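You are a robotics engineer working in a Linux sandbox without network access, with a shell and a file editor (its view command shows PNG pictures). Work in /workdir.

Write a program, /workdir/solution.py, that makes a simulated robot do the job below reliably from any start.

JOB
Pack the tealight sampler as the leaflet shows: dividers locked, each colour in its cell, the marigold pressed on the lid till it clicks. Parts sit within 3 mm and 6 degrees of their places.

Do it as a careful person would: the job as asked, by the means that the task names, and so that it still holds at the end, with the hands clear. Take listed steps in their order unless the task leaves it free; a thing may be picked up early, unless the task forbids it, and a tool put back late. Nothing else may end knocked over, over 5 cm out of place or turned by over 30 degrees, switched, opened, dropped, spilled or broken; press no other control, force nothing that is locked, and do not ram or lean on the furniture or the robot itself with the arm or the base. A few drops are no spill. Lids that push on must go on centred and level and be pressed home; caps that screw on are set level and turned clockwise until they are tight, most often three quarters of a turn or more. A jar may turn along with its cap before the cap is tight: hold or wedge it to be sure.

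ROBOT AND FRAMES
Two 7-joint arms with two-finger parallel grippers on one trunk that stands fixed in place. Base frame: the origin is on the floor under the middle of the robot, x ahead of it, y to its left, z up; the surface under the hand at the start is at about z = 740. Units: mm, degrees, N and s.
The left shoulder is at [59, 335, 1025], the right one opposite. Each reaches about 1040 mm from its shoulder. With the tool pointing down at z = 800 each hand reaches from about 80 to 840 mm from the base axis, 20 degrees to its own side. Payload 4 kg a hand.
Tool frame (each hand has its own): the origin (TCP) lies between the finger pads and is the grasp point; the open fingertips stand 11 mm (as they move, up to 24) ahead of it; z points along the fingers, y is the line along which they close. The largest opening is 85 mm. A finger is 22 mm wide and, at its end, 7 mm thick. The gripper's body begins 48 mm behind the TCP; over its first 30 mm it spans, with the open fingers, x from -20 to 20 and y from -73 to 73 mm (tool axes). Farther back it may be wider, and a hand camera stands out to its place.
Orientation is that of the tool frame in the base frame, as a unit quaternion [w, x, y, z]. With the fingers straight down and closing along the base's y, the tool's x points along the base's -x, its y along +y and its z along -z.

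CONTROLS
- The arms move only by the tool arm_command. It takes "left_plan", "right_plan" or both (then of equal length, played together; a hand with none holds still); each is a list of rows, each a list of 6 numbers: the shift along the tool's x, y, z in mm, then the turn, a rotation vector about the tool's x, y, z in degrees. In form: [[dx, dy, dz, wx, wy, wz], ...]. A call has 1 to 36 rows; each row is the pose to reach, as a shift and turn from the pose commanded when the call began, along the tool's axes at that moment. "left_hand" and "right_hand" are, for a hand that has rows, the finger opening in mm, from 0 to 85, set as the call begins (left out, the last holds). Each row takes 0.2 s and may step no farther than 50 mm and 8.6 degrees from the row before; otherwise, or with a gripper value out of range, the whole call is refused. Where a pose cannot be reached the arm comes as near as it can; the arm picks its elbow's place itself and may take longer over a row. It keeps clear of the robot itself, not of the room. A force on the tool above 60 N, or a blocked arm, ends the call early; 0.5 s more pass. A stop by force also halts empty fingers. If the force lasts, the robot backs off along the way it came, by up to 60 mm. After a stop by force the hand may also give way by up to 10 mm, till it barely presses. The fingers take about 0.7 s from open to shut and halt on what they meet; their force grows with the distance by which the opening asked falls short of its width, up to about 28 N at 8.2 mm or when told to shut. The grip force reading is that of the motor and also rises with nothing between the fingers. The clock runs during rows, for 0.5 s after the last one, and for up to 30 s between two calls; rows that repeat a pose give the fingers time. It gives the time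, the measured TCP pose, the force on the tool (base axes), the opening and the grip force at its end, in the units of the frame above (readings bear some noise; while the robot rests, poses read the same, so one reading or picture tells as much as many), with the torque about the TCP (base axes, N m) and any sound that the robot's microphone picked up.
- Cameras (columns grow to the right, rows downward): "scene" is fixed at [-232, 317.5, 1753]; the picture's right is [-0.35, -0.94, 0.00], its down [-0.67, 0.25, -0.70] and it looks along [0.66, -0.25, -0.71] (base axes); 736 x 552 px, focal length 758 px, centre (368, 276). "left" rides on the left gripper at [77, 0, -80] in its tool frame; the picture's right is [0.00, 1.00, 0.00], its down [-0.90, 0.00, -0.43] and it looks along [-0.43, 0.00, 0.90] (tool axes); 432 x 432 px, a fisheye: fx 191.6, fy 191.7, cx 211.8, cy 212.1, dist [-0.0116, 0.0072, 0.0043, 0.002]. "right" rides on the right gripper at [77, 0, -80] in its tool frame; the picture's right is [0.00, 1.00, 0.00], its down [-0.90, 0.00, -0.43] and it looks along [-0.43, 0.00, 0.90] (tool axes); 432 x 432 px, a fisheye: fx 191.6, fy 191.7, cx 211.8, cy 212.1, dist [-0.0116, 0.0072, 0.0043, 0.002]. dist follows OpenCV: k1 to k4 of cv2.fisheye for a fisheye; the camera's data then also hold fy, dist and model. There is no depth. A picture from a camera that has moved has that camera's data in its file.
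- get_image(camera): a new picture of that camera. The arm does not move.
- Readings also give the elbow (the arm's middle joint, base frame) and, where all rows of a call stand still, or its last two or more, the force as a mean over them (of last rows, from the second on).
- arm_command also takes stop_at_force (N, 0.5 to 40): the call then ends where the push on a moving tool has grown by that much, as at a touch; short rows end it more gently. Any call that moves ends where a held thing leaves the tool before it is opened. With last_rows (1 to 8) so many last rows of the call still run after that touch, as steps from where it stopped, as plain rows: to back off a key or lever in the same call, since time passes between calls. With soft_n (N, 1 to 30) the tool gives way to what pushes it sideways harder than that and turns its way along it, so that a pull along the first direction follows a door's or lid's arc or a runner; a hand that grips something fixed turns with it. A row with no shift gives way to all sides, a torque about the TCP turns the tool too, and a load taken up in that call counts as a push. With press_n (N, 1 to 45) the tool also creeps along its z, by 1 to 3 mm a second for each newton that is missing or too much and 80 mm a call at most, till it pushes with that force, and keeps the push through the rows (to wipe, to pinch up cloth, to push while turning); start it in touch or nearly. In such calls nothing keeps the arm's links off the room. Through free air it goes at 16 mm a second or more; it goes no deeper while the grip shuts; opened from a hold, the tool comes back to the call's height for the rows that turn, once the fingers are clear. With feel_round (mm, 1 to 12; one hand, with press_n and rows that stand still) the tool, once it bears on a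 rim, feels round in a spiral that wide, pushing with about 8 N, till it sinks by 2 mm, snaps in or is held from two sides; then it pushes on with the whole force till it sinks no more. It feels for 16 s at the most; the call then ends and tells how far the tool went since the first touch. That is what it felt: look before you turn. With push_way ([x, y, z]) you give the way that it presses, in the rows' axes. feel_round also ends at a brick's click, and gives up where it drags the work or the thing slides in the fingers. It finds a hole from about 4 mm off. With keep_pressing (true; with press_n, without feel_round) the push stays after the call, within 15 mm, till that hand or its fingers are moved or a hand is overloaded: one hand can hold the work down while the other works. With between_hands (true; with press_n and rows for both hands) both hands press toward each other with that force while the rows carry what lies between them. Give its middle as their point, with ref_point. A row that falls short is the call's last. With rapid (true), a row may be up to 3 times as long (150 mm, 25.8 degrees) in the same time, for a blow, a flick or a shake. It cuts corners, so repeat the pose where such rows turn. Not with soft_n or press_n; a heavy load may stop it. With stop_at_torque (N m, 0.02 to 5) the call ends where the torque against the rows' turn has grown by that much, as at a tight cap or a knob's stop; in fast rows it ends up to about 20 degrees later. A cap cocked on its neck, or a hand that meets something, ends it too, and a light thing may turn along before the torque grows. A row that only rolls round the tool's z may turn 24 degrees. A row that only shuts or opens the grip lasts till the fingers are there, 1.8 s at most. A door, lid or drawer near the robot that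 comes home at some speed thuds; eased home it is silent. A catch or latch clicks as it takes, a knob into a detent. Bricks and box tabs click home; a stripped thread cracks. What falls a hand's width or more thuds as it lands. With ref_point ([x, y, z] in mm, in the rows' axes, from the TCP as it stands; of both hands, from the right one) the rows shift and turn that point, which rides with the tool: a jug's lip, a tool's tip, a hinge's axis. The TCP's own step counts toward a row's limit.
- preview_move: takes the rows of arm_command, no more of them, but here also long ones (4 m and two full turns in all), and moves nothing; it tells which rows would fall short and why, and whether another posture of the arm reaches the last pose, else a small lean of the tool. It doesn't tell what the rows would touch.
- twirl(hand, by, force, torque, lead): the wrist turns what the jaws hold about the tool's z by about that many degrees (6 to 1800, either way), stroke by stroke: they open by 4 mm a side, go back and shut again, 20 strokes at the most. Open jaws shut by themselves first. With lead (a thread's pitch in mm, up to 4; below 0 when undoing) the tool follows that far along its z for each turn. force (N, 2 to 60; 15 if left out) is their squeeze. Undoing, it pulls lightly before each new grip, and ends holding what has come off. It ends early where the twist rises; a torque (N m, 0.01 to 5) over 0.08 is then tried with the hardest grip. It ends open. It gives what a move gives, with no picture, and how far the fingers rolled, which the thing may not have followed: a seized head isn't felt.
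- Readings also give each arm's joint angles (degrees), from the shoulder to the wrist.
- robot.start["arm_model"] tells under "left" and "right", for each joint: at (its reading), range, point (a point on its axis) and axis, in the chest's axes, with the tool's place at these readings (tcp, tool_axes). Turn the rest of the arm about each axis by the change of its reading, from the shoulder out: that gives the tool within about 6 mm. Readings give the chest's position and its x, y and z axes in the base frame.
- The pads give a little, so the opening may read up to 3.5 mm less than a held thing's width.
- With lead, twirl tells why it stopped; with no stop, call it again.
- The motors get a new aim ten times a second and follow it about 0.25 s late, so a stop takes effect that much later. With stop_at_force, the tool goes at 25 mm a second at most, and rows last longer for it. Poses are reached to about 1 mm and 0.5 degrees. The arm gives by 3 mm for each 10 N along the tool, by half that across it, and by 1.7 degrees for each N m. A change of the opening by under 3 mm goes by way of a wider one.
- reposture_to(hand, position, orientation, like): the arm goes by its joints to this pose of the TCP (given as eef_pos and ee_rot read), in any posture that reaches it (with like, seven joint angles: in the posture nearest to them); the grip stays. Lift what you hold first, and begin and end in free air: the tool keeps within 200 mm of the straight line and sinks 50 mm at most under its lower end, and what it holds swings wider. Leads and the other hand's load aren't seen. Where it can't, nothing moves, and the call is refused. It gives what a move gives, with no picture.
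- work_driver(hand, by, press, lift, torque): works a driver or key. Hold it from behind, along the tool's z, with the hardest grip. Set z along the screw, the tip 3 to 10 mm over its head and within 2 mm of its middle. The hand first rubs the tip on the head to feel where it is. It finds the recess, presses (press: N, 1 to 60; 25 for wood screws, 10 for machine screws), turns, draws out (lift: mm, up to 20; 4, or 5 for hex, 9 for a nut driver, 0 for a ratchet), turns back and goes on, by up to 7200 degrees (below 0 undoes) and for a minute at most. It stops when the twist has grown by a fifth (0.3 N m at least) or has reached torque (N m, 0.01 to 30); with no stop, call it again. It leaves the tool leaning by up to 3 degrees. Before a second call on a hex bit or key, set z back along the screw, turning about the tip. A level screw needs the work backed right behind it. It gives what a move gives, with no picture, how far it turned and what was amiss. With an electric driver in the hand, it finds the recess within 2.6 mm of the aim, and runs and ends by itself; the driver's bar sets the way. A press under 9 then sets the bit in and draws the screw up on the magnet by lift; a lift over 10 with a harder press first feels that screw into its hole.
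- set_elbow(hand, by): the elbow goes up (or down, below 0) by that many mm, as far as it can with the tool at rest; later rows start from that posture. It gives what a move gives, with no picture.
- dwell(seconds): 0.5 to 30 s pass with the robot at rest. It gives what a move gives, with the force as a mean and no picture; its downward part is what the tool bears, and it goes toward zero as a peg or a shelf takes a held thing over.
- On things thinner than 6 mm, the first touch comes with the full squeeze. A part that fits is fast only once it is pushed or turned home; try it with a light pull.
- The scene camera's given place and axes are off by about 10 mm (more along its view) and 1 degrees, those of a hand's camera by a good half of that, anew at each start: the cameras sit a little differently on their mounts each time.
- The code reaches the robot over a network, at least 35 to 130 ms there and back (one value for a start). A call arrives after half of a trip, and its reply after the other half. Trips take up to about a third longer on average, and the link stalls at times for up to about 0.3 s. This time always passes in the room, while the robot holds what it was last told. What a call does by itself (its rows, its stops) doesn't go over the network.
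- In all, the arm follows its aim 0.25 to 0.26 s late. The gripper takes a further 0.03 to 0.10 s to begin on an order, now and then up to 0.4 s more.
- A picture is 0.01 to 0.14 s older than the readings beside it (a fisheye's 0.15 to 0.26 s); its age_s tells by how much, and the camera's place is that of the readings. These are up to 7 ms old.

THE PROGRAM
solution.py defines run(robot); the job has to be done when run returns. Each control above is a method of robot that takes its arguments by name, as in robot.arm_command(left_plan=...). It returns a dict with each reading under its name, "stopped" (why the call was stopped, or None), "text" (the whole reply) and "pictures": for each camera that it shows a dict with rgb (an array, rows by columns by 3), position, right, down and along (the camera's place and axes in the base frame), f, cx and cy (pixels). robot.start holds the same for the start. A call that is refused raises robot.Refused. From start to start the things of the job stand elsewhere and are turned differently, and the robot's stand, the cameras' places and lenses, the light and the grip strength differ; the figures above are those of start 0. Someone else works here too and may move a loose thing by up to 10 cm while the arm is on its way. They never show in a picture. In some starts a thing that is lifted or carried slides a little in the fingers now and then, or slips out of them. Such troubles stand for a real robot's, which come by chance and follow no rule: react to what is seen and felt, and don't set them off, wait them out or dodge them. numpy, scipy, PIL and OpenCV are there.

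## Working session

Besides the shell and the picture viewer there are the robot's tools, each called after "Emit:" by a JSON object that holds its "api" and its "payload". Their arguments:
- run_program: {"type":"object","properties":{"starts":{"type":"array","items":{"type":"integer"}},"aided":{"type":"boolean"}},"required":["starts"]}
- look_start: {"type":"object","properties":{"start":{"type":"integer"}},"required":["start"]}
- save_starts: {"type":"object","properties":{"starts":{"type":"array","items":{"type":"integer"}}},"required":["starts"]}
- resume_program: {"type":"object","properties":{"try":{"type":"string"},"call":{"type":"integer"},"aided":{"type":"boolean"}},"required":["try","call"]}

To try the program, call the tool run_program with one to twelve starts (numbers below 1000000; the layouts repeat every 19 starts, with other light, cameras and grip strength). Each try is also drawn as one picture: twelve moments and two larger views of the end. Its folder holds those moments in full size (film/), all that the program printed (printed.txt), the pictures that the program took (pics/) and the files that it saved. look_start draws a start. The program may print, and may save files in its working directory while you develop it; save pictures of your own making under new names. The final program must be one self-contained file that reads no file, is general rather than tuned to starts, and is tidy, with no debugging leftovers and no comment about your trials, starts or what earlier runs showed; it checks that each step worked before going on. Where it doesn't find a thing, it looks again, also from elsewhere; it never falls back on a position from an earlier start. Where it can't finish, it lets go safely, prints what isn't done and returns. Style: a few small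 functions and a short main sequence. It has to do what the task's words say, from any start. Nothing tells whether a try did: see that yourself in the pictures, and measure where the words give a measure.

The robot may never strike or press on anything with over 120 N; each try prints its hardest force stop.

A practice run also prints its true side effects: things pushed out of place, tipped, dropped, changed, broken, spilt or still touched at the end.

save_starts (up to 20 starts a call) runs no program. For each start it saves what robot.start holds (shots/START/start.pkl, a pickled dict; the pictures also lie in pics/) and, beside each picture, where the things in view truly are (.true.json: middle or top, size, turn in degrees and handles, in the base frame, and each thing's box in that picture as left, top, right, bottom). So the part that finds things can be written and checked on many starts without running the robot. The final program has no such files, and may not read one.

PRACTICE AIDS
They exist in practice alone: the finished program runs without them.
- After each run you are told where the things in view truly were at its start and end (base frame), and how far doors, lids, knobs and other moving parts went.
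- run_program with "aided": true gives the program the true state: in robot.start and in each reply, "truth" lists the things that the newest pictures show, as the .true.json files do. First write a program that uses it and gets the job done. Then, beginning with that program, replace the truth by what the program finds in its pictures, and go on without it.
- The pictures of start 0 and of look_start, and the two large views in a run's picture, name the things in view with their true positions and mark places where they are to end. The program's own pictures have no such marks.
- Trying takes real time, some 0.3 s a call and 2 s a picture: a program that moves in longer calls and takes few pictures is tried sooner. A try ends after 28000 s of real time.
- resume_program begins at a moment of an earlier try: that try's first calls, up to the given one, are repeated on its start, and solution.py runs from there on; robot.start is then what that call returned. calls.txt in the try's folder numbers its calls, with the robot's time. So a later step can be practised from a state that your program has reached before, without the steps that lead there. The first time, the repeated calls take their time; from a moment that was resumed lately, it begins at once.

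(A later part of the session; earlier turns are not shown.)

```bash
cd /workdir; for d in runs/039*; do echo == $d; grep -aE "CRASH|TROUBLE|HEARD|NOTE off|sway|PRINT (Done|Not)" $d/log.txt | cut -c1-130; done
```

```text
== runs/039_start62
  38  110   sway 2.5 left 0.4 err [-0.3 -0.4 -0.4 -0.1 -0.4 -0.2] gap 15.8
  39  112   sway 15 left -0.1 err [-0.  -0.1  0.1 -0.   0.3 -0.1] gap 15.8
  59  145 NOTE offset 3.5 4.1
  64  157    HEARD snap 
  66  169   sway 2.5 left 2.3 err [ 0.5 -0.8 -2.3  0.2  0.   0.4] gap 40.6
  74  182 PRINT Done.
== runs/039_start63
  37  106   sway 2.5 left 0.6 err [-0.1  0.2 -0.6 -0.1  0.1 -0.1] gap 15.8
  38  109   sway 15 left -0.4 err [ 0.2  0.8  0.4 -0.1  0.1 -0. ] gap 15.8
  57  146 NOTE offset 2.0 6.1
  62  159    HEARD snap 
  62  159   sway 2.5 left 0.6 err [-0.8  0.2 -0.6 -0.7  0.1 -0. ] gap 39.6
  70  171 PRINT Done.
== runs/039_start64
  60  155   sway 2.5 left -0.0 err [ 0.   0.4  0.   0.3 -0.2 -0. ] gap 16.0
  61  158   sway 15 left -1.1 err [-0.2  0.6  1.4 -0.1  0.7 -0.3] gap 16.0
  96  225 NOTE offset 3.5 3.9
 101  240    HEARD snap 
 103  252   sway 2.5 left 1.9 err [ 0.6 -0.1 -1.8 -0.1 -0.  -0.3] gap 40.1
 111  266 PRINT Done.
== runs/039_start65
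  60  154   sway 2.5 left -0.5 err [ 0.2  0.4  0.9 -0.  -0.  -0.1] gap 15.9
  61  157   sway 15 left -1.4 err [-0.5 -0.2  1.5 -0.1  0.8 -0.1] gap 15.9
  81  192 NOTE offset 3.5 2.9
  88  216   sway 2.5 left 4.6 err [ 0.2 -0.2 -4.6 -0.4  0.  -0.1] gap 40.9
  92  236   sway 4 left 4.1 err [-0.5 -0.1 -4.1  0.1 -0.3  0.1] gap 40.9
  96  256   sway 8 left 3.5 err [ 0.3 -0.3 -3.5  0.   0.3 -0.2] gap 40.9
  97  256 TROUBLE the marigold did not click [ 31  66 -13  42  12  73  -6]
 131  324    HEARD snap 
 138  335 PRINT Done.
== runs/039_start68
  49  127   sway 2.5 left 0.2 err [ 0.2  0.5 -0.3  0.  -0.1 -0.2] gap 16.1
  50  130   sway 15 left -0.0 err [-0.3  0.6  0.3 -0.3 -0.3  0. ] gap 16.1
  72  172 NOTE offset 3.5 3.8
  77  186    HEARD snap 
  77  186   sway 2.5 left -0.4 err [-0.4 -0.6  0.2 -0.6  0.2 -0. ] gap 41.0
  85  198 PRINT Done.
== runs/039_start69
  29   85 TROUBLE the lid is not where it was [-46  59  12  54 -14  74  58]
  54  151   sway 2.5 left 0.9 err [-0.8  0.8 -0.9 -0.  -0.1 -0.1] gap 16.0
  55  154   sway 15 left -0.6 err [ 0.4  0.7  0.6 -0.1  0.2 -0.1] gap 16.0
  73  182 NOTE offset 3.5 1.2
  78  195    HEARD snap 
  78  195   sway 2.5 left 0.4 err [ 0.5  0.9 -0.4  0.5 -0.1 -0.7] gap 40.9
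  85  207 PRINT Done.
== runs/039_start70
  41  118   sway 2.5 left 0.7 err [ 0.7 -0.  -0.7 -0.2 -0.1 -0.1] gap 16.0
  42  121   sway 15 left -0.1 err [ 0.3  0.4  0.1 -0.2  0.1 -0.3] gap 16.0
  65  163 TROUBLE the marigold left the fingers [-50  43  19  90  -7  50 -47]
  95  222 NOTE offset 3.0 1.3
  99  229    HEARD snap 
 106  241 PRINT Done.
== runs/039_start73
  50  135   sway 2.5 left 1.9 err [ 1.9 -0.6 -0.8 -0.1 -0.4 -0. ] gap 16.2
  51  138   sway 15 left 0.6 err [ 0.9 -1.1 -0.   0.5  1.1  0.1] gap 16.2
  71  173 NOTE offset 3.0 0.4
  75  180 TROUBLE the marigold does not come down on its stud [ 48  52  19  83  16  28 -62]
 109  249    HEARD snap 
 116  260 PRINT Done.
== runs/039_start74
  64  169   sway 2.5 left 1.9 err [ 1.   0.2 -1.6 -0.2 -0.2 -0.2] gap 16.0
  65  172   sway 15 left 0.6 err [ 0.5 -0.8 -0.4 -0.1  0.6  0.1] gap 16.0
  97  228 NOTE offset 3.0 5.9
 102  241    HEARD snap 
 104  253   sway 2.5 left 1.4 err [ 0.7 -0.4 -1.3  0.1 -0.   0.1] gap 40.8
 111  265 PRINT Done.
== runs/039_start75
  36  104   sway 2.5 left 1.6 err [-0.3  0.4 -1.6 -0.1 -0.2 -0.2] gap 15.8
  37  107   sway 15 left -0.5 err [-0.1  0.8  0.5 -0.2 -0.1 -0.3] gap 15.8
  56  144 NOTE offset 3.0 0.1
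  61  157    HEARD snap 
  63  169   sway 2.5 left 1.2 err [-0.3  0.4 -1.2  0.1 -0.  -0.1] gap 40.4
  71  182 PRINT Done.
```

```bash
cd /workdir; cat src/f_steps.py; cat x12.py
```

```text
# ---------------------------------------------------------------- picking and placing

@dataclass(frozen=True)
class Grip:
    width: float  # between the pads when they hold
    opening: float  # to come down with
    depth: float  # of the fingertips under the thing's top face
    release: float  # opening to let go with
    play: tuple = None  # how the thing may sit off in the fingers
    along: float = 0  # from the thing's middle, to keep off a notch
    excess: float = 3.5  # by which a good hold may read wider


GRIPS = {**dict.fromkeys((LONG, SHORT, WALL), Grip(2, 15, 9, 12, (2, 0.5, 0, 0, 0, 0.3), excess=1.2)),
         LYING[LONG]: Grip(15, 28, 2, 30, along=22.5),
         LYING[SHORT]: Grip(15, 28, 2, 30),
         **dict.fromkeys(TEALIGHTS, Grip(38, 50, 9, 46, (3, 0.5, 0, 0, 0, 0))),
         TUMBLED: Grip(38, 52, 0, 48),
         LID: Grip(18, 44, -3, 36, (4, 1, 2, 1, 3, 1.5), excess=7),
         MARIGOLD: Grip(41, 56, 4.5, 52)}
HANDOVER = shift(480, -100, 920) @ spin(-70)  # where the left hand holds a divider's end


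def turns(shape):
    """The turns about its upright axis that leave a thing's outline as it is."""
    return spin(np.arange(0, 360, 10 if shape.disc else 180))


def hold_of(shape, lean):
    """The tool's pose in the frame of a thing that it grips with that lean."""
    grip, aside = GRIPS[shape], np.clip(0.4 * lean, -9, 9)
    depth = grip.depth - (11 - abs(aside)) * np.sin(np.radians(abs(lean)))
    return shift(grip.along, 0, -depth) @ pointing_down(0, lean) @ shift(aside, 0, -fingertip(grip.width))


def easiest_release(bench, shape, goal, hold):
    """Cost and pose of the tool that best brings a thing, held so, to its goal."""
    tools = goal @ turns(shape) @ hold
    bow = [Thing(BOW, bench.lid.pose @ shift(z=BOW.height))] if shape is MARIGOLD else []
    costs = bench.effort(tools, GRIPS[shape].release, bow)
    return costs.min(), tools[costs.argmin()]


def home_for(bench, goal):
    """The tool's pose that has the load at its goal."""
    load = bench.hand.load
    cost, tool = easiest_release(bench, load.shape, goal, inv(load.pose))
    if cost >= OUT_OF_REACH:
        raise Trouble(f"the place for the {load.shape.name} is out of reach")
    return tool


def plan_grasp(bench, thing, goal, others=(), misfit=lambda tools: 0):
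    """The hold on a thing that suits both pick and goal, and the skew with which to come at it."""
    shape, options = thing.shape, []
    ignored = (thing, bench.tray, *bench.racks) if shape in (WALL, LONG, SHORT, *LYING.values()) else (thing,)
    obstacles = [other for other in (*bench.obstacles(*ignored), bench.mat, *others) if other.beside(thing.pose) > 0]
    for lean in range(-40, 65, 5):
        holds = turns(shape) @ hold_of(shape, lean)
        later = 0 if goal is None else min(easiest_release(bench, shape, goal, holds[0])[0], OUT_OF_REACH / 2)
        for skew in range(-40, 45, 5) if shape is LID else (0,):
            tools = thing.pose @ spin(skew) @ holds
            costs = bench.effort(tools, GRIPS[shape].opening, obstacles) + (tools[:, 2, 1] / 0.2) ** 2 + misfit(tools)
            options.append((costs.min() + later + (lean / 30) ** 2 + (skew / 8) ** 2, holds[costs.argmin()], spin(skew)))
    cost, hold, skew = min(options, key=lambda option: option[0])
    if cost >= OUT_OF_REACH:
        raise Trouble(f"the {shape.name} is out of reach")
    return hold, skew


def nearest(bench, shape, place):
    things = [thing for thing in (*bench.loose, bench.lid) if thing.shape is shape]
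    if not things:
        raise Trouble(f"no {shape.name} is in sight")
    return min(things, key=lambda thing: apart(thing.pose, place))


def inspect(bench, thing, goal):
    """Looks at a thing from close above. Gives it, or the one of its kind that now lies nearest."""
    for _ in range(3):
        hold, skew = plan_grasp(bench, thing, goal)
        expected = thing.pose
        view = bench.look_from(vantage(expected, expected @ skew @ hold, 210 if thing.shape is LID else 150))
        if thing.shape is LID:
            find_lid(bench, [view], expected, 120)
        find_discs(bench, [view], expected, 125)
        thing = nearest(bench, thing.shape, expected)
        if apart(thing.pose, expected) < 25:
            return thing, view
    raise Trouble(f"the {thing.shape.name} could not be pinned down")


def grasp(bench, thing, goal, view=None, **wishes):
    """Closes the fingers on a thing. With a view of it, takes a second look from just above it."""
    hand, shape, grip = bench.hand, thing.shape, GRIPS[thing.shape]
    above = shift(z=24 if shape is LID else grip.depth + 10)
    hold, skew = plan_grasp(bench, thing, goal, **wishes)
    bench.travel(thing.pose @ above @ skew @ hold, grip.opening)
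    if view:
        measure(bench, thing, [view, hand.look()])
        hold, skew = plan_grasp(bench, thing, goal, **wishes)
    tool = thing.pose @ skew @ hold
    bench.adjust(thing.pose @ above @ skew @ hold)
    bench.failed_grasps.append(tool)
    if hand.touch(tool, 3 if shape in LYING.values() else 0, force=3) > 2.5:
        raise Trouble(f"the fingers met something on their way to the {shape.name}")
    hand.set_fingers(0)
    if not 0.6 * grip.width < hand.opening < grip.width + grip.excess:
        raise Trouble(f"the {shape.name} was not gripped well")
    bench.failed_grasps.clear()
    hand.load = Thing(shape, frame((inv(hand.pose) @ tool)[:3, 3] * (1, 0, 1)) @ inv(hold))
    if thing in bench.loose:
        bench.loose.remove(thing)


def lift(bench):
    bench.hand.follow([shift(z=18) @ bench.hand.aim], step=6)


def pick(bench, shape, goal):
    """Takes up the nearest thing of that shape. Gives the pose in which it lay."""
    thing, view = inspect(bench, nearest(bench, shape, goal), goal)
    if shape.disc:
        thing.pose = fit(shape, thing.pose, [view], (5, 5, 0, 0, 0, 0))[0]
    else:
        measure(bench, thing, [view])
    grasp(bench, thing, goal, None if shape in RACKS else view)
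    lift(bench)
    return thing.pose


def let_go(bench):
    hand = bench.hand
    opening = GRIPS[hand.load.shape].release if hand.load else hand.opening + 10
    hand.load = None
    hand.set_fingers(min(opening, 85))
    hand.follow([bench.cleared(hand.aim)], step=10)


def set_down(bench):
    """Puts the load on a free part of the mat."""
    hand, shape = bench.hand, bench.hand.load.shape
    spots = level_grid(bench.mat.pose @ shift(z=shape.height), 400, 40).reshape(-1, 3)
    goals = np.concatenate([frame(spots[bench.mat.outside(spots) < 0], (0, 0, yaw)) for yaw in range(0, 360, 20)])
    others = bench.obstacles(bench.lid if shape is LID else None)
    room = np.min([-bench.mat.outside(apply(goals, shape.outline()[0])).max(-1)]
                  + [thing.outside(goals[:, :3, 3]) for thing in others]
                  + [shape.outside(apply(inv(goals), thing.corners())).min(-1) for thing in others], axis=0)
    homes = goals @ inv(hand.load.pose)
    best = np.argmin(bench.effort(homes, GRIPS[shape].release, others) + ((30 - room).clip(0) / 10) ** 4
                     + norm(homes[:, :3, 3] - hand.pose[:3, 3], axis=1) / 500 + strain(goals @ hold_of(shape, 10)).clip(0, 3))
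    bench.travel(shift(z=15) @ homes[best])
    hand.touch(homes[best], 8, force=3)
    let_go(bench)
    if shape is LID:
        bench.lid.pose = goals[best]
    elif shape.disc:
        bench.loose.append(Thing(shape, goals[best]))
    else:
        hand.lost = Thing(shape, goals[best])


def pick_squarely(bench, shape, goal):
    """Picks a thing. One that could only be had awkwardly is first set down within easy reach."""
    lay, hand = pick(bench, shape, goal), bench.hand
    hold = inv(hand.load.pose)
    if (-hold[2, 2] < np.cos(np.radians(32)) or (shape is MARIGOLD and tilt(lay) > 6)
            or easiest_release(bench, shape, goal, hold)[0] > 20):
        set_down(bench)
        pick(bench, shape, goal)


def turn_up(bench, thing, middle):
    """Grips a tumbled tealight across its round side and sets it down tipped as far towards wick up as the wrist allows."""
    def tipping(tools):
        axis = middle[:3, 2] @ tools[..., :3, :3]
        needed = np.degrees(np.arctan2(axis[..., 0], -axis[..., 2]))
        lean = np.clip(needed, -35, 55)
        return lean, ((needed - lean) / 25) ** 2 + (axis[..., 1] / 0.1) ** 2

    hand, ground = bench.hand, TRAY_TOP + 0.5 if bench.tray.beside(middle) < 12 else TABLE_TOP
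    bench.loose.remove(thing)
    grasp(bench, Thing(TUMBLED, level(middle, max(middle[2, 3] - 4, ground))), None, misfit=lambda tools: tipping(tools)[1])
    hold = pointing_down(0, tipping(hand.pose)[0])
    hand.load = Thing(thing.shape, frame((inv(hand.pose) @ middle)[:3, 3] * (1, 0, 1)) @ inv(hold) @ shift(z=-3))
    lift(bench)
    set_down(bench)


def take_tealight(bench, colour, goal):
    """Takes up the nearest tealight of a colour, after turning it wick up if it has tumbled."""
    for _ in range(5):
        thing, view = inspect(bench, nearest(bench, colour, goal), goal)
        thing.pose, quality = fit(colour, thing.pose, [view], (5, 5, 0, 0, 0, 0))
        on_tray = bench.tray.beside(thing.pose) < 17
        if on_tray or quality < 0.55 or not shows_wick(colour, thing.pose, view):
            middle = measure_tumbled(bench, thing)
            if on_tray or tilt(middle) > 32:
                turn_up(bench, thing, middle)
                continue
            thing.pose = middle @ shift(z=colour.height / 2)
        grasp(bench, thing, goal, view)
        return lift(bench)
    raise Trouble(f"the {colour.name} does not come to lie wick up")


def stand_up(bench, shape, goal):
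    """Has the left hand turn a divider that is held flat upright, and takes it back by its top edge."""
    hand, helper = bench.hand, bench.helper
    parked, hold = helper.pose, inv(hand.load.pose)
    flats = HANDOVER @ shift(shape.length / 2 + 4, 0, 1) @ turns(shape)
    tools = flats @ hold
    way = np.argmin(strain(tools) + 10 * tools[:, :3, 2] @ HANDOVER[:3, 0])
    quarter = roll((90, -90)[way])
    left_hand = Thing(replace(MAT, length=400), HANDOVER @ shift(-230, 0, 50))
    bench.travel(frame(120 * HANDOVER[:3, 0]) @ tools[way])
    try:
        helper.reposture(HANDOVER @ inv(quarter) @ pitch(90))
        helper.set_fingers(36)
        hand.settle(tools[way])
        helper.set_fingers(0)
        if not 1 < helper.opening < 4:
            raise Trouble(f"the left hand did not get the {shape.name}")
        hand.lost = Thing(shape, flats[way])
        let_go(bench)
        hand.settle(shift(z=50) @ hand.aim)
        helper.settle(HANDOVER @ pitch(90))
        grasp(bench, Thing(shape, HANDOVER @ quarter @ inv(HANDOVER) @ flats[way] @ inv(TOPPLED)), goal, others=[left_hand])
        hand.lost = None
    finally:
        helper.set_fingers(36)
        helper.follow([helper.aim @ shift(z=-40)], step=10)
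        hand.follow([frame(120 * HANDOVER[:3, 0]) @ hand.aim], step=20)
        helper.reposture(parked)


def hover(bench, base, place, height):
    """Holds the load over a place in the frame of the tray or the lid. Gives the tool's pose for it."""
    hand = bench.hand
    bench.travel(shift(z=height) @ home_for(bench, base.pose @ place))
    view = hand.look()
    if hand.load.shape is LID:
        measure_load(hand, view)
    elif not still_there(base, view):
        (measure_box if base is bench.lid else measure_tray)(bench)
    home = home_for(bench, base.pose @ place)
    bench.adjust(shift(z=height) @ home)
    return home


def sway(hand, home, force, reach, beats=28, periods=(6, 2.5, 3.7), until=2):
    """Presses down while swaying lengthwise and across, so that a part finds its way in. Gives the height left."""
    beat = np.arange(beats)[:, None]
    waves = np.interp(beat / (beats - 1), (0, 0.14, 0.84, 1), (0, 1, 1, 0)) * np.sin(np.pi * beat / periods)
    spot = shift(*home[:3, 3]) @ spin(bearing(home[:, 1]) + 90)
    path = spot @ frame(waves * (*reach, 0), waves * (0, 0, 1)) @ inv(spot) @ home
    for _ in range(3):
        hand.press(force, shift(z=hand.aim[2, 3] - home[2, 3]) @ path)
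        if hand.pose[2, 3] - home[2, 3] < until:
            break
    return hand.pose[2, 3] - home[2, 3]


def seat_divider(bench, slot):
    """Feels mostly lengthwise for the way past the rim, then across for the slot. Gives the height left."""
    hand = bench.hand
    home = hover(bench, bench.tray, slot, 24)
    left = sway(hand, home, 2.5, (3.2, 1.3), beats=28 if hand.load.shape is LONG else 13, until=13)
    return left if left < 2 else sway(hand, home, 2.5, (0, 3), beats=17, periods=(6, 8, 2.7))


def square_up(bench):
    """Presses a held divider on its rack's bars, between two rows, so that it sits level in the fingers."""
    hand, shape = bench.hand, bench.hand.load.shape
    rack, rows = RACKS[shape]
    bars = next(thing for thing in bench.racks if thing.shape is rack)
    home = home_for(bench, bars.pose @ shift(0, np.mean(rows[:2]), shape.height))
    bench.travel(shift(z=14) @ home)
    hand.touch(home, 8, force=12)
    lift(bench)
    left = hand.touch(home, 8, force=3)
    if abs(left) < 7:
        hand.load.pose = inv(hand.pose) @ shift(z=-left) @ hand.pose @ hand.load.pose


def see_dividers(bench, dividers):
    """Checks that each of these dividers runs along its slot."""
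    view = measure_tray(bench)
    for shape, slot in dividers:
        pose, quality = fit(shape, bench.tray.pose @ slot, [view], (2, 2, 0, 0, 0, 1), (4, 3, 2))
        if quality < 0.5 or abs((inv(bench.tray.pose @ slot) @ pose)[1, 3]) > 2.5:
            raise Trouble(f"a {shape.name} is not in its slot")


def fingertips_on(bench, spots):
    """The easiest pose of the tool that has its fingertips on one of these spots."""
    tools = np.concatenate([spots @ shift(z=GRIPS[WALL].depth) @ hold_of(WALL, lean) for lean in range(-20, 45, 5)])
    return tools[np.argmin(bench.effort(tools, 0, []) + 4 * (1 + tools[:, 2, 2]))]


def feel_divider(bench, shape, slot):
    """Pushes on a divider's middle with a fingertip, and checks that it is all the way down."""
    tool = fingertips_on(bench, bench.tray.pose @ slot @ turns(shape))
    bench.travel(shift(z=20) @ tool, 0)
    if not -3.5 < bench.hand.touch(tool, 6, force=4) < 2:
        raise Trouble(f"the {shape.name} is not down in its slot")


def centre_tealight(bench, index):
    """Slides a tealight to the middle of its cell, with the fingertips either side of its wick."""
    hand, (colour, cell) = bench.hand, CELLS[index]
    for _ in range(4):
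        place = bench.tray.pose @ cell
        pose = bench.filled.get(index, place)
        if apart(pose, place) < 1.9:
            return
        tool = fingertips_on(bench, pose @ turns(colour))
        bench.travel(shift(z=14) @ tool, 10)
        if hand.touch(tool, 5, force=2) < 3:
            hand.press(2, [place @ inv(pose) @ hand.aim] * 3)
        lift(bench)
        read_cells(bench)


# ---------------------------------------------------------------- the steps of the leaflet

def slot_strain(trays):
    """How hard the arm finds the worst slot of a tray in each of these poses."""
    leans = np.arange(-10, 35, 5)
    return np.max([np.min([strain(trays @ slot @ turn @ hold_of(shape, lean)) + (lean / 30) ** 2
                           for turn in turns(shape) for lean in leans], axis=0)
                   for shape, slots in SLOTS.items() for slot in slots], axis=0)


def draw_tray_near(bench):
    """Slides the tray a little nearer by its wall if a slot is hard to reach."""
    hand, tray = bench.hand, bench.tray
    if slot_strain(tray.pose) < 1.5:
        return
    measure_tray(bench)
    moves = np.array([(x, y, yaw) for x in range(-40, 41, 8) for y in range(-40, 41, 8) for yaw in range(-20, 21, 5)
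                      if np.hypot(x, y) <= 40])
    poses = tray.pose @ frame(moves * (1, 1, 0), moves * (0, 0, 1))
    rim = apply(poses, TRAY.outline()[0])
    room = np.min([-bench.mat.outside(rim) + 40] + [thing.outside(rim) for thing in bench.obstacles(tray)], axis=(0, 2))
    goal = poses[np.argmin(slot_strain(poses) + norm(moves / (80, 80, 40), axis=1) + ((12 - room).clip(0) / 3) ** 2)]
    side = min(SIDES[:2], key=lambda side: apart(tray.pose @ side, frame(SHOULDER)))
    grasp(bench, Thing(WALL, tray.pose @ side), goal @ side)
    with suppress(Trouble):
        hand.settle(goal @ side @ inv(hand.load.pose), step=4)
    let_go(bench)
    tray.pose = goal
    measure_tray(bench)


def take_divider(bench, shape, goal):
    """Takes a divider by its top edge: one that has fallen if there is one, else the next from its rack."""
    hand = bench.hand
    if not hand.lost:
        try:
            return pick(bench, shape, goal)
        except Trouble:
            hand.lost = hand.lost or nearest(bench, shape, goal)
            if hand.lost in bench.loose:
                bench.loose.remove(hand.lost)
            raise
    thing = hand.lost = find_fallen(bench, shape, hand.lost.pose)
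    grasp(bench, thing, goal if thing.shape is shape else None)
    hand.lost = None
    lift(bench)
    if thing.shape is not shape:
        stand_up(bench, shape, goal)


def lock_divider(bench, shape, slot):
    hand = bench.hand
    if not hand.load:
        take_divider(bench, shape, bench.tray.pose @ slot)
    if seat_divider(bench, slot) > 4.5:
        square_up(bench)
        raise Trouble(f"the {shape.name} does not go into its slot")
    let_go(bench)
    hand.lost = Thing(shape, bench.tray.pose @ slot)
    see_dividers(bench, [*bench.locked, (shape, slot)])
    feel_divider(bench, shape, slot)
    bench.locked.append((shape, slot))


def fill_cell(bench, index):
    hand, (colour, cell) = bench.hand, CELLS[index]
    if index not in bench.filled:
        release = shift(*cell[:2, 3], GRIPS[colour].depth + 1)
        if not hand.load:
            take_tealight(bench, colour, bench.tray.pose @ release)
        home = hover(bench, bench.tray, release, 14)
        if hand.touch(home, force=3) > 1.5 and sway(hand, home, 2, (3.5, 3)) > 1:
            raise Trouble(f"the {colour.name} does not go into its cell")
        let_go(bench)
        bench.served.add(index)
        read_cells(bench)
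    centre_tealight(bench, index)
    if index not in bench.filled:
        raise Trouble(f"a cell does not hold its {colour.name}")


def measure_box(bench):
    """Measures the lid where it sits on the tray, and checks that it is home."""
    lid, height = bench.lid, TRAY_TOP + LID_PLACE[2, 3]
    lid.pose, bench.closed = level(lid.pose, height), False
    measure(bench, lid, [bench.look_at(lid.pose, 190, heading) for heading in (-40, 40)])
    if tilt(lid.pose) > 2 or abs(lid.pose[2, 3] - height) > 2.5:
        raise Trouble("the lid is not home")
    lid.pose = level(lid.pose, height)
    bench.tray.pose = lid.pose @ inv(LID_PLACE)
    bench.closed = True


def close_lid(bench):
    hand = bench.hand
    if bench.closed:
        return
    if len(bench.filled) < len(CELLS):
        raise Trouble("the cells are not filled as the leaflet shows")
    if not hand.load:
        pick_squarely(bench, LID, bench.tray.pose @ LID_PLACE)
    home = hover(bench, bench.tray, LID_PLACE, 22)
    if sway(hand, home, 2.5, (3.2, 2.5)) > 11 or abs(sway(hand, home, 15, (1, 1), beats=12)) > 4:
        raise Trouble("the lid does not go on")
    let_go(bench)
    bench.lid.pose = bench.tray.pose @ LID_PLACE
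    measure_box(bench)


def press_marigold(bench):
    """Feels for the stud with a growing push, until the marigold clicks and stays on as the fingers open."""
    hand = bench.hand
    close_lid(bench)
    place = shift(*find_stud(bench)[:2], MARIGOLD.height)
    pick_squarely(bench, MARIGOLD, bench.lid.pose @ place)
    home, hand.heard = hover(bench, bench.lid, place, 14), ""
    if hand.touch(home, 2, force=3) > 5:
        raise Trouble("the marigold does not come down on its stud")
    for force in (2.5, 4, 8):
        if not hand.heard.endswith("snap"):
            sway(hand, home, force, (2.5, 2.5), until=1)
        if hand.heard.endswith("snap"):
            hand.set_fingers(GRIPS[MARIGOLD].release)
        if hand.heard.endswith("snap"):
            return let_go(bench)
        hand.set_fingers(0)
    raise Trouble("the marigold did not click")


def regroup(bench):
    """After a step has failed: gets clear, and finds out anew what lies where."""
    hand = bench.hand
    if not hand.load:
        let_go(bench)
    elif hand.load.shape not in (*RACKS, *TEALIGHTS) or not measure_load(hand, measure_tray(bench)):
        set_down(bench)
    if hand.load or not bench.racks:
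        return
    views = bench.overview()
    find_lid(bench, views, bench.mat.pose, 600)
    if bench.closed or bench.lid.beside(bench.tray.pose) < 0:
        with suppress(Trouble):
            measure_box(bench)
    else:
        read_cells(bench)
    find_discs(bench, views, bench.mat.pose, 680)


def persist(step, bench, *arguments):
    """Does a step, and does it anew from a fresh look if it fails."""
    for attempt in range(6):
        try:
            if attempt:
                regroup(bench)
            step(bench, *arguments)
            bench.hand.lost = None
            return
        except (Trouble, bench.robot.Refused) as trouble:
            print(f"Trouble: {trouble}")
    raise Trouble(step.__name__)


def give_up(bench):
    """Lays down what is held, or at least opens the fingers close above the bench."""
    try:
        if bench.hand.load:
            set_down(bench)
        let_go(bench)
    except (Trouble, bench.robot.Refused) as trouble:
        print(f"Trouble: {trouble}")
        bench.hand.load = None
        bench.hand.set_fingers(85)


def run(robot):
    bench = Bench(robot)
    try:
        park(bench.helper)
        find_mat(bench)
        bench.hand.straighten()
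        persist(survey, bench)
        persist(draw_tray_near, bench)
        for shape, slots in SLOTS.items():
            for slot in slots:
                persist(lock_divider, bench, shape, slot)
        for index in sorted(range(len(CELLS)), key=lambda index: TEALIGHTS.index(CELLS[index][0])):
            persist(fill_cell, bench, index)
        persist(close_lid, bench)
        persist(press_marigold, bench)
        persist(measure_box, bench)
        print("Done.")
    except Trouble as trouble:
        print(f"Not done: {trouble}, and the steps after it")
        give_up(bench)
_hover=hover;_first=[1]
def hover(bench,base,place,height):
    if bench.hand.load.shape is MARIGOLD and _first:
        _first.pop();a=rng.random()*6.28;r=rng.choice([2.0,2.5,3.0,3.5]);_log('NOTE offset',r,round(a,1))
        place=shift(r*np.cos(a),r*np.sin(a))@place
    return _hover(bench,base,place,height)
def _run(robot):
    global rng,read_cells
    bench = Bench(robot)
    rng=np.random.default_rng(int(abs(robot.start['right_eef_pos'][0]*1000+robot.start['right_eef_pos'][2]*10)))
    try:
        park(bench.helper);find_mat(bench);bench.hand.straighten()
        persist(survey, bench);persist(draw_tray_near, bench)
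        read_cells=measure_tray
        bench.filled=dict.fromkeys(range(12))
        persist(close_lid, bench);persist(press_marigold, bench);persist(measure_box,bench);print("Done.")
    except Trouble as trouble:
        print(f"Not done: {trouble}");give_up(bench)
```

```bash
cd /workdir; cp -r src src_v5; ./build.sh; wc -l solution.py; cat src/z_harness.py; cat acc.py; cat sm.sh
```

```text
1489 clean.py
1580 solution.py


# ======== development harness
import pickle as _pk, time as _tm, traceback as _tb
np.set_printoptions(precision=1,suppress=True,linewidth=220)
_LOG=open('log.txt','w');_S={'n':0,'truth':None,'clock':0,'views':{},'fits':[],'bench':None,'calls':[],'q':None}
_print=print;_QUIET=False
def _log(*a): _print('%4d %4.0f'%(_S['n'],_S['clock']),*a,file=_LOG,flush=True)
def _xyy(T): return np.r_[T[:3,3],bearing(T[:,0]),tilt(T)]
class _Proxy:
    def __init__(s,r): s._r=r;s.start=r.start;s.Refused=r.Refused
    def __getattr__(s,name):
        f=getattr(s._r,name)
        def call(**kw):
            _S['n']+=1
            t0=_tm.time();r=f(**kw);_S['t_'+name[:3]]=_S.get('t_'+name[:3],0)+_tm.time()-t0;_S['clock']=r.get('clock',_S['clock'])
            _S['calls'].append((_S['n'],name,{k:(v[-1] if k.endswith('plan') else v) for k,v in kw.items()},{k:v for k,v in r.items() if k not in('pictures','truth')}))
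            if r.get('truth'): _S['truth']=r['truth']
            if 'right_joint angles' in r:_S['q']=np.array(r['right_joint angles'])
            if r.get('heard'): _log('   HEARD',r['heard'],r.get('the right tool went since the first touch',''))
            if r.get('stopped') and 'as much as was asked' not in r['stopped']: _log('   STOP',r['stopped'][:150])
            if 'right_force' in r and norm(r['right_force'])>8: _log('   FORCE',r['right_force'])
            return r
        return call
def _near(shape,T):
    L=[t for t in _S['truth'] or [] if shape.name.replace('fallen ','') in t['name']]
    if not L: return None
    c=(T@shift(z=-shape.height/2))[:3,3];t=min(L,key=lambda t:norm(t['centre']-c))
    return 'vs true %s yaw %.1f tilt %s'%(c-t['centre'],0 if shape.disc else (bearing(T[:,0])-t['yaw']+90)%180-90,t.get('tilt'))
_fit=fit
def fit(shape,pose,views,slack,*a,**k):
    lens=views[0].lens.copy()
    T,q=_fit(shape,pose,views,slack,*a,**k)
    import sys;who=sys._getframe(1).f_code.co_name
    _S['fits'].append(dict(who=who,shape=shape.name,pose=pose,views=[getattr(v,'n',0) for v in views],slack=slack,a=a,k=k,out=T,q=q,lens=lens))
    if not _QUIET: _log('  fit',who,shape.name[:5],'q%.2f'%q,_xyy(T).round().astype(int),'d',as_row(inv(pose)@T)[np.array(slack)>0],_near(shape,T) or '',np.round(views[0].lens,2).tolist() if k.get('calibrate') else '')
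    return T,q
_search=search
def search(shape,views,middle,reach,*a,**k):
    m=_search(shape,views,middle,reach,*a,**k)
    if reach>200 or not shape.disc:_log('  search',shape.name,' '.join('%.2f(%.0f,%.0f)'%(c,*T[:2,3]) for c,T in m))
    return m
def _wrap(cls,name,after):
    f=getattr(cls,name)
    def g(s,*a,**k):
        r=f(s,*a,**k);after(s,r,*a,**k);return r
    setattr(cls,name,g)
def _looked(h,v):
    v.n=_S['n'];_S['views'][v.n]=dict(pic={k:x for k,x in v.picture.items() if k!='rgb'},tool=v.tool,opening=v.opening,truth=_S['truth'],load=h.load and (h.load.shape.name,h.load.pose))
_wrap(Hand,'look',_looked)
_wrap(Hand,'touch',lambda h,r,pose,beyond=0,force=4:_log('  touch',force,'left %.1f'%r,'stopped' if h.stopped else '','err',as_row(inv(pose)@h.pose),'gap',h.opening,'q',_S['q'].round().astype(int)[2:]))
_plan=plan_grasp
def plan_grasp(bench,thing,goal,**k):
    r=_plan(bench,thing,goal,**k);T=thing.pose@r[1]@r[0]
    _log('  plan lean %.0f skew %.0f'%(np.degrees(np.arcsin(T[2,0])),bearing(r[1][:,0])),'span %.0f'%norm(wrist(T)),'effort %.1f'%bench.effort(T[None],GRIPS[thing.shape].opening,bench.obstacles(thing,*bench.racks))[0]);return r
_sway=sway
def sway(hand,home,force,*a,**k):
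    r=_sway(hand,home,force,*a,**k);_log('  sway',force,'left %.1f'%r,'err',as_row(inv(home)@hand.pose),'gap',hand.opening);return r
_persist=persist
def persist(step,bench,*a):
    _log('STEP',step.__name__,*[getattr(x,'name',x) for x in a[:1]]);_persist(step,bench,*a)
_pick=pick
def pick(bench,shape,place):
    _log('PICK',shape.name);return _pick(bench,shape,place)
_ti=Trouble.__init__
def _tinit(s,*a): _ti(s,*a);_log('TROUBLE',*a,_S['q'].round().astype(int))
Trouble.__init__=_tinit
_wrap(Bench,'__init__',lambda b,r,*a:_S.update(bench=b))
_run=run
print=lambda *a,_p=print,**k:_p(*a,**k) if k else _log('PRINT',*a)
def run(robot):
    try: _run(_Proxy(robot))
    except Exception: _log('CRASH',_tb.format_exc()[-900:])
    finally: _log('NOTE cpu %.0f'%_tm.process_time(),{k:round(v) for k,v in _S.items() if k[:2]=='t_'});_pk.dump(dict(calls=_S['calls'],views=_S['views'],fits=_S['fits'],lens=_S['bench'].hand.lens),open('dev.pkl','wb'))
_ff=find_fallen
def find_fallen(bench,shape,near):
    global _QUIET
    _QUIET=True
    try: t=_ff(bench,shape,near)
    finally: _QUIET=False
    S=t.pose if t.shape is shape else t.pose@inv(TOPPLED)
    _log('NOTE found',t.shape.name,_xyy(t.pose).round(),_near(shape,S));return t
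_mt=measure_tumbled
def measure_tumbled(bench,thing):
    M=_mt(bench,thing);_log('NOTE tumbled',thing.shape.name,M[:3,3].round(),'tilt %.0f way %.0f'%(tilt(M),bearing(M[:,2])),_near(thing.shape,M@shift(z=7.5)));return M
_fb=fit_blots
def fit_blots(shape,near,views,others):
    M,q=_fb(shape,near,views,others);_S['fits'].append(dict(who='blots',shape=shape.name,pose=near,views=[v.n for v in views],out=M,q=q,others=[o.pose for o in others]));_log('  blots q %.2f'%q);return M,q
_tt=take_tealight
def take_tealight(bench,shape,place):
    _log('PICK',shape.name);return _tt(bench,shape,place)
from dev import *
allo=[]
for d in sorted(glob.glob(f'runs/{sys.argv[1]}_start*')):
    R=Run(d.split('/')[1])
    best=None
    for n,v in R.V.items():
        tr=v['truth'] or [];T=[t for t in tr if t['name']=='sampler tray']
        if not T: continue
        T=frame(T[0]['centre'])@spin(T[0]['yaw']);P=np.array([t['centre'] for t in tr if 'tealight' in t['name']],float)
        if not len(P): continue
        P=apply(inv(T),P);P=P[(abs(P[:,0])<90)&(abs(P[:,1])<65)&(abs(P[:,2])<4)]
        if best is None or len(P)>=len(best): best=P;bn=n
    C=np.array([c[:3,3] for _,c in CELLS]);e=np.array([p[:2]-C[np.argmin(norm(C[:,:2]-p[:2],axis=1)),:2] for p in best])
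    allo+=list(np.c_[best[:,:2],e])
    print(d[-2:],bn,len(best),'max %.1f'%norm(e,axis=1).max(),'mean',e.mean(0),np.sort(norm(e,axis=1))[::-1][:5].round(1))
A=np.array(allo);o=abs(A[:,0])>50;print('outer x',(A[o,2]*np.sign(A[o,0])).mean(),A[o,2].std(),'inner',A[~o,2].std(),'y',A[:,3].std())
print('outer |x|',np.percentile(abs(A[o,0]),(0,5,25,50,75,95,100)),'inner',np.percentile(abs(A[~o,0]),(0,5,50,95,100)));y=abs(A[:,1]);print('y',np.percentile(y[y>20],(0,5,25,50,75,95,100)))
#!/bin/bash
for d in /workdir/runs/$1*; do echo "== $d $(tail -1 $d/calls.txt)"; grep -aE "CRASH|Done|TROUBLE|SKIP|TRUTH|STOP|HEARD|NOTE" $d/log.txt | cut -c1-${2:-170} | uniq -f2 | head -${3:-14}; grep -a -v Trouble $d/printed.txt | tail -4 | cut -c1-200; done
```

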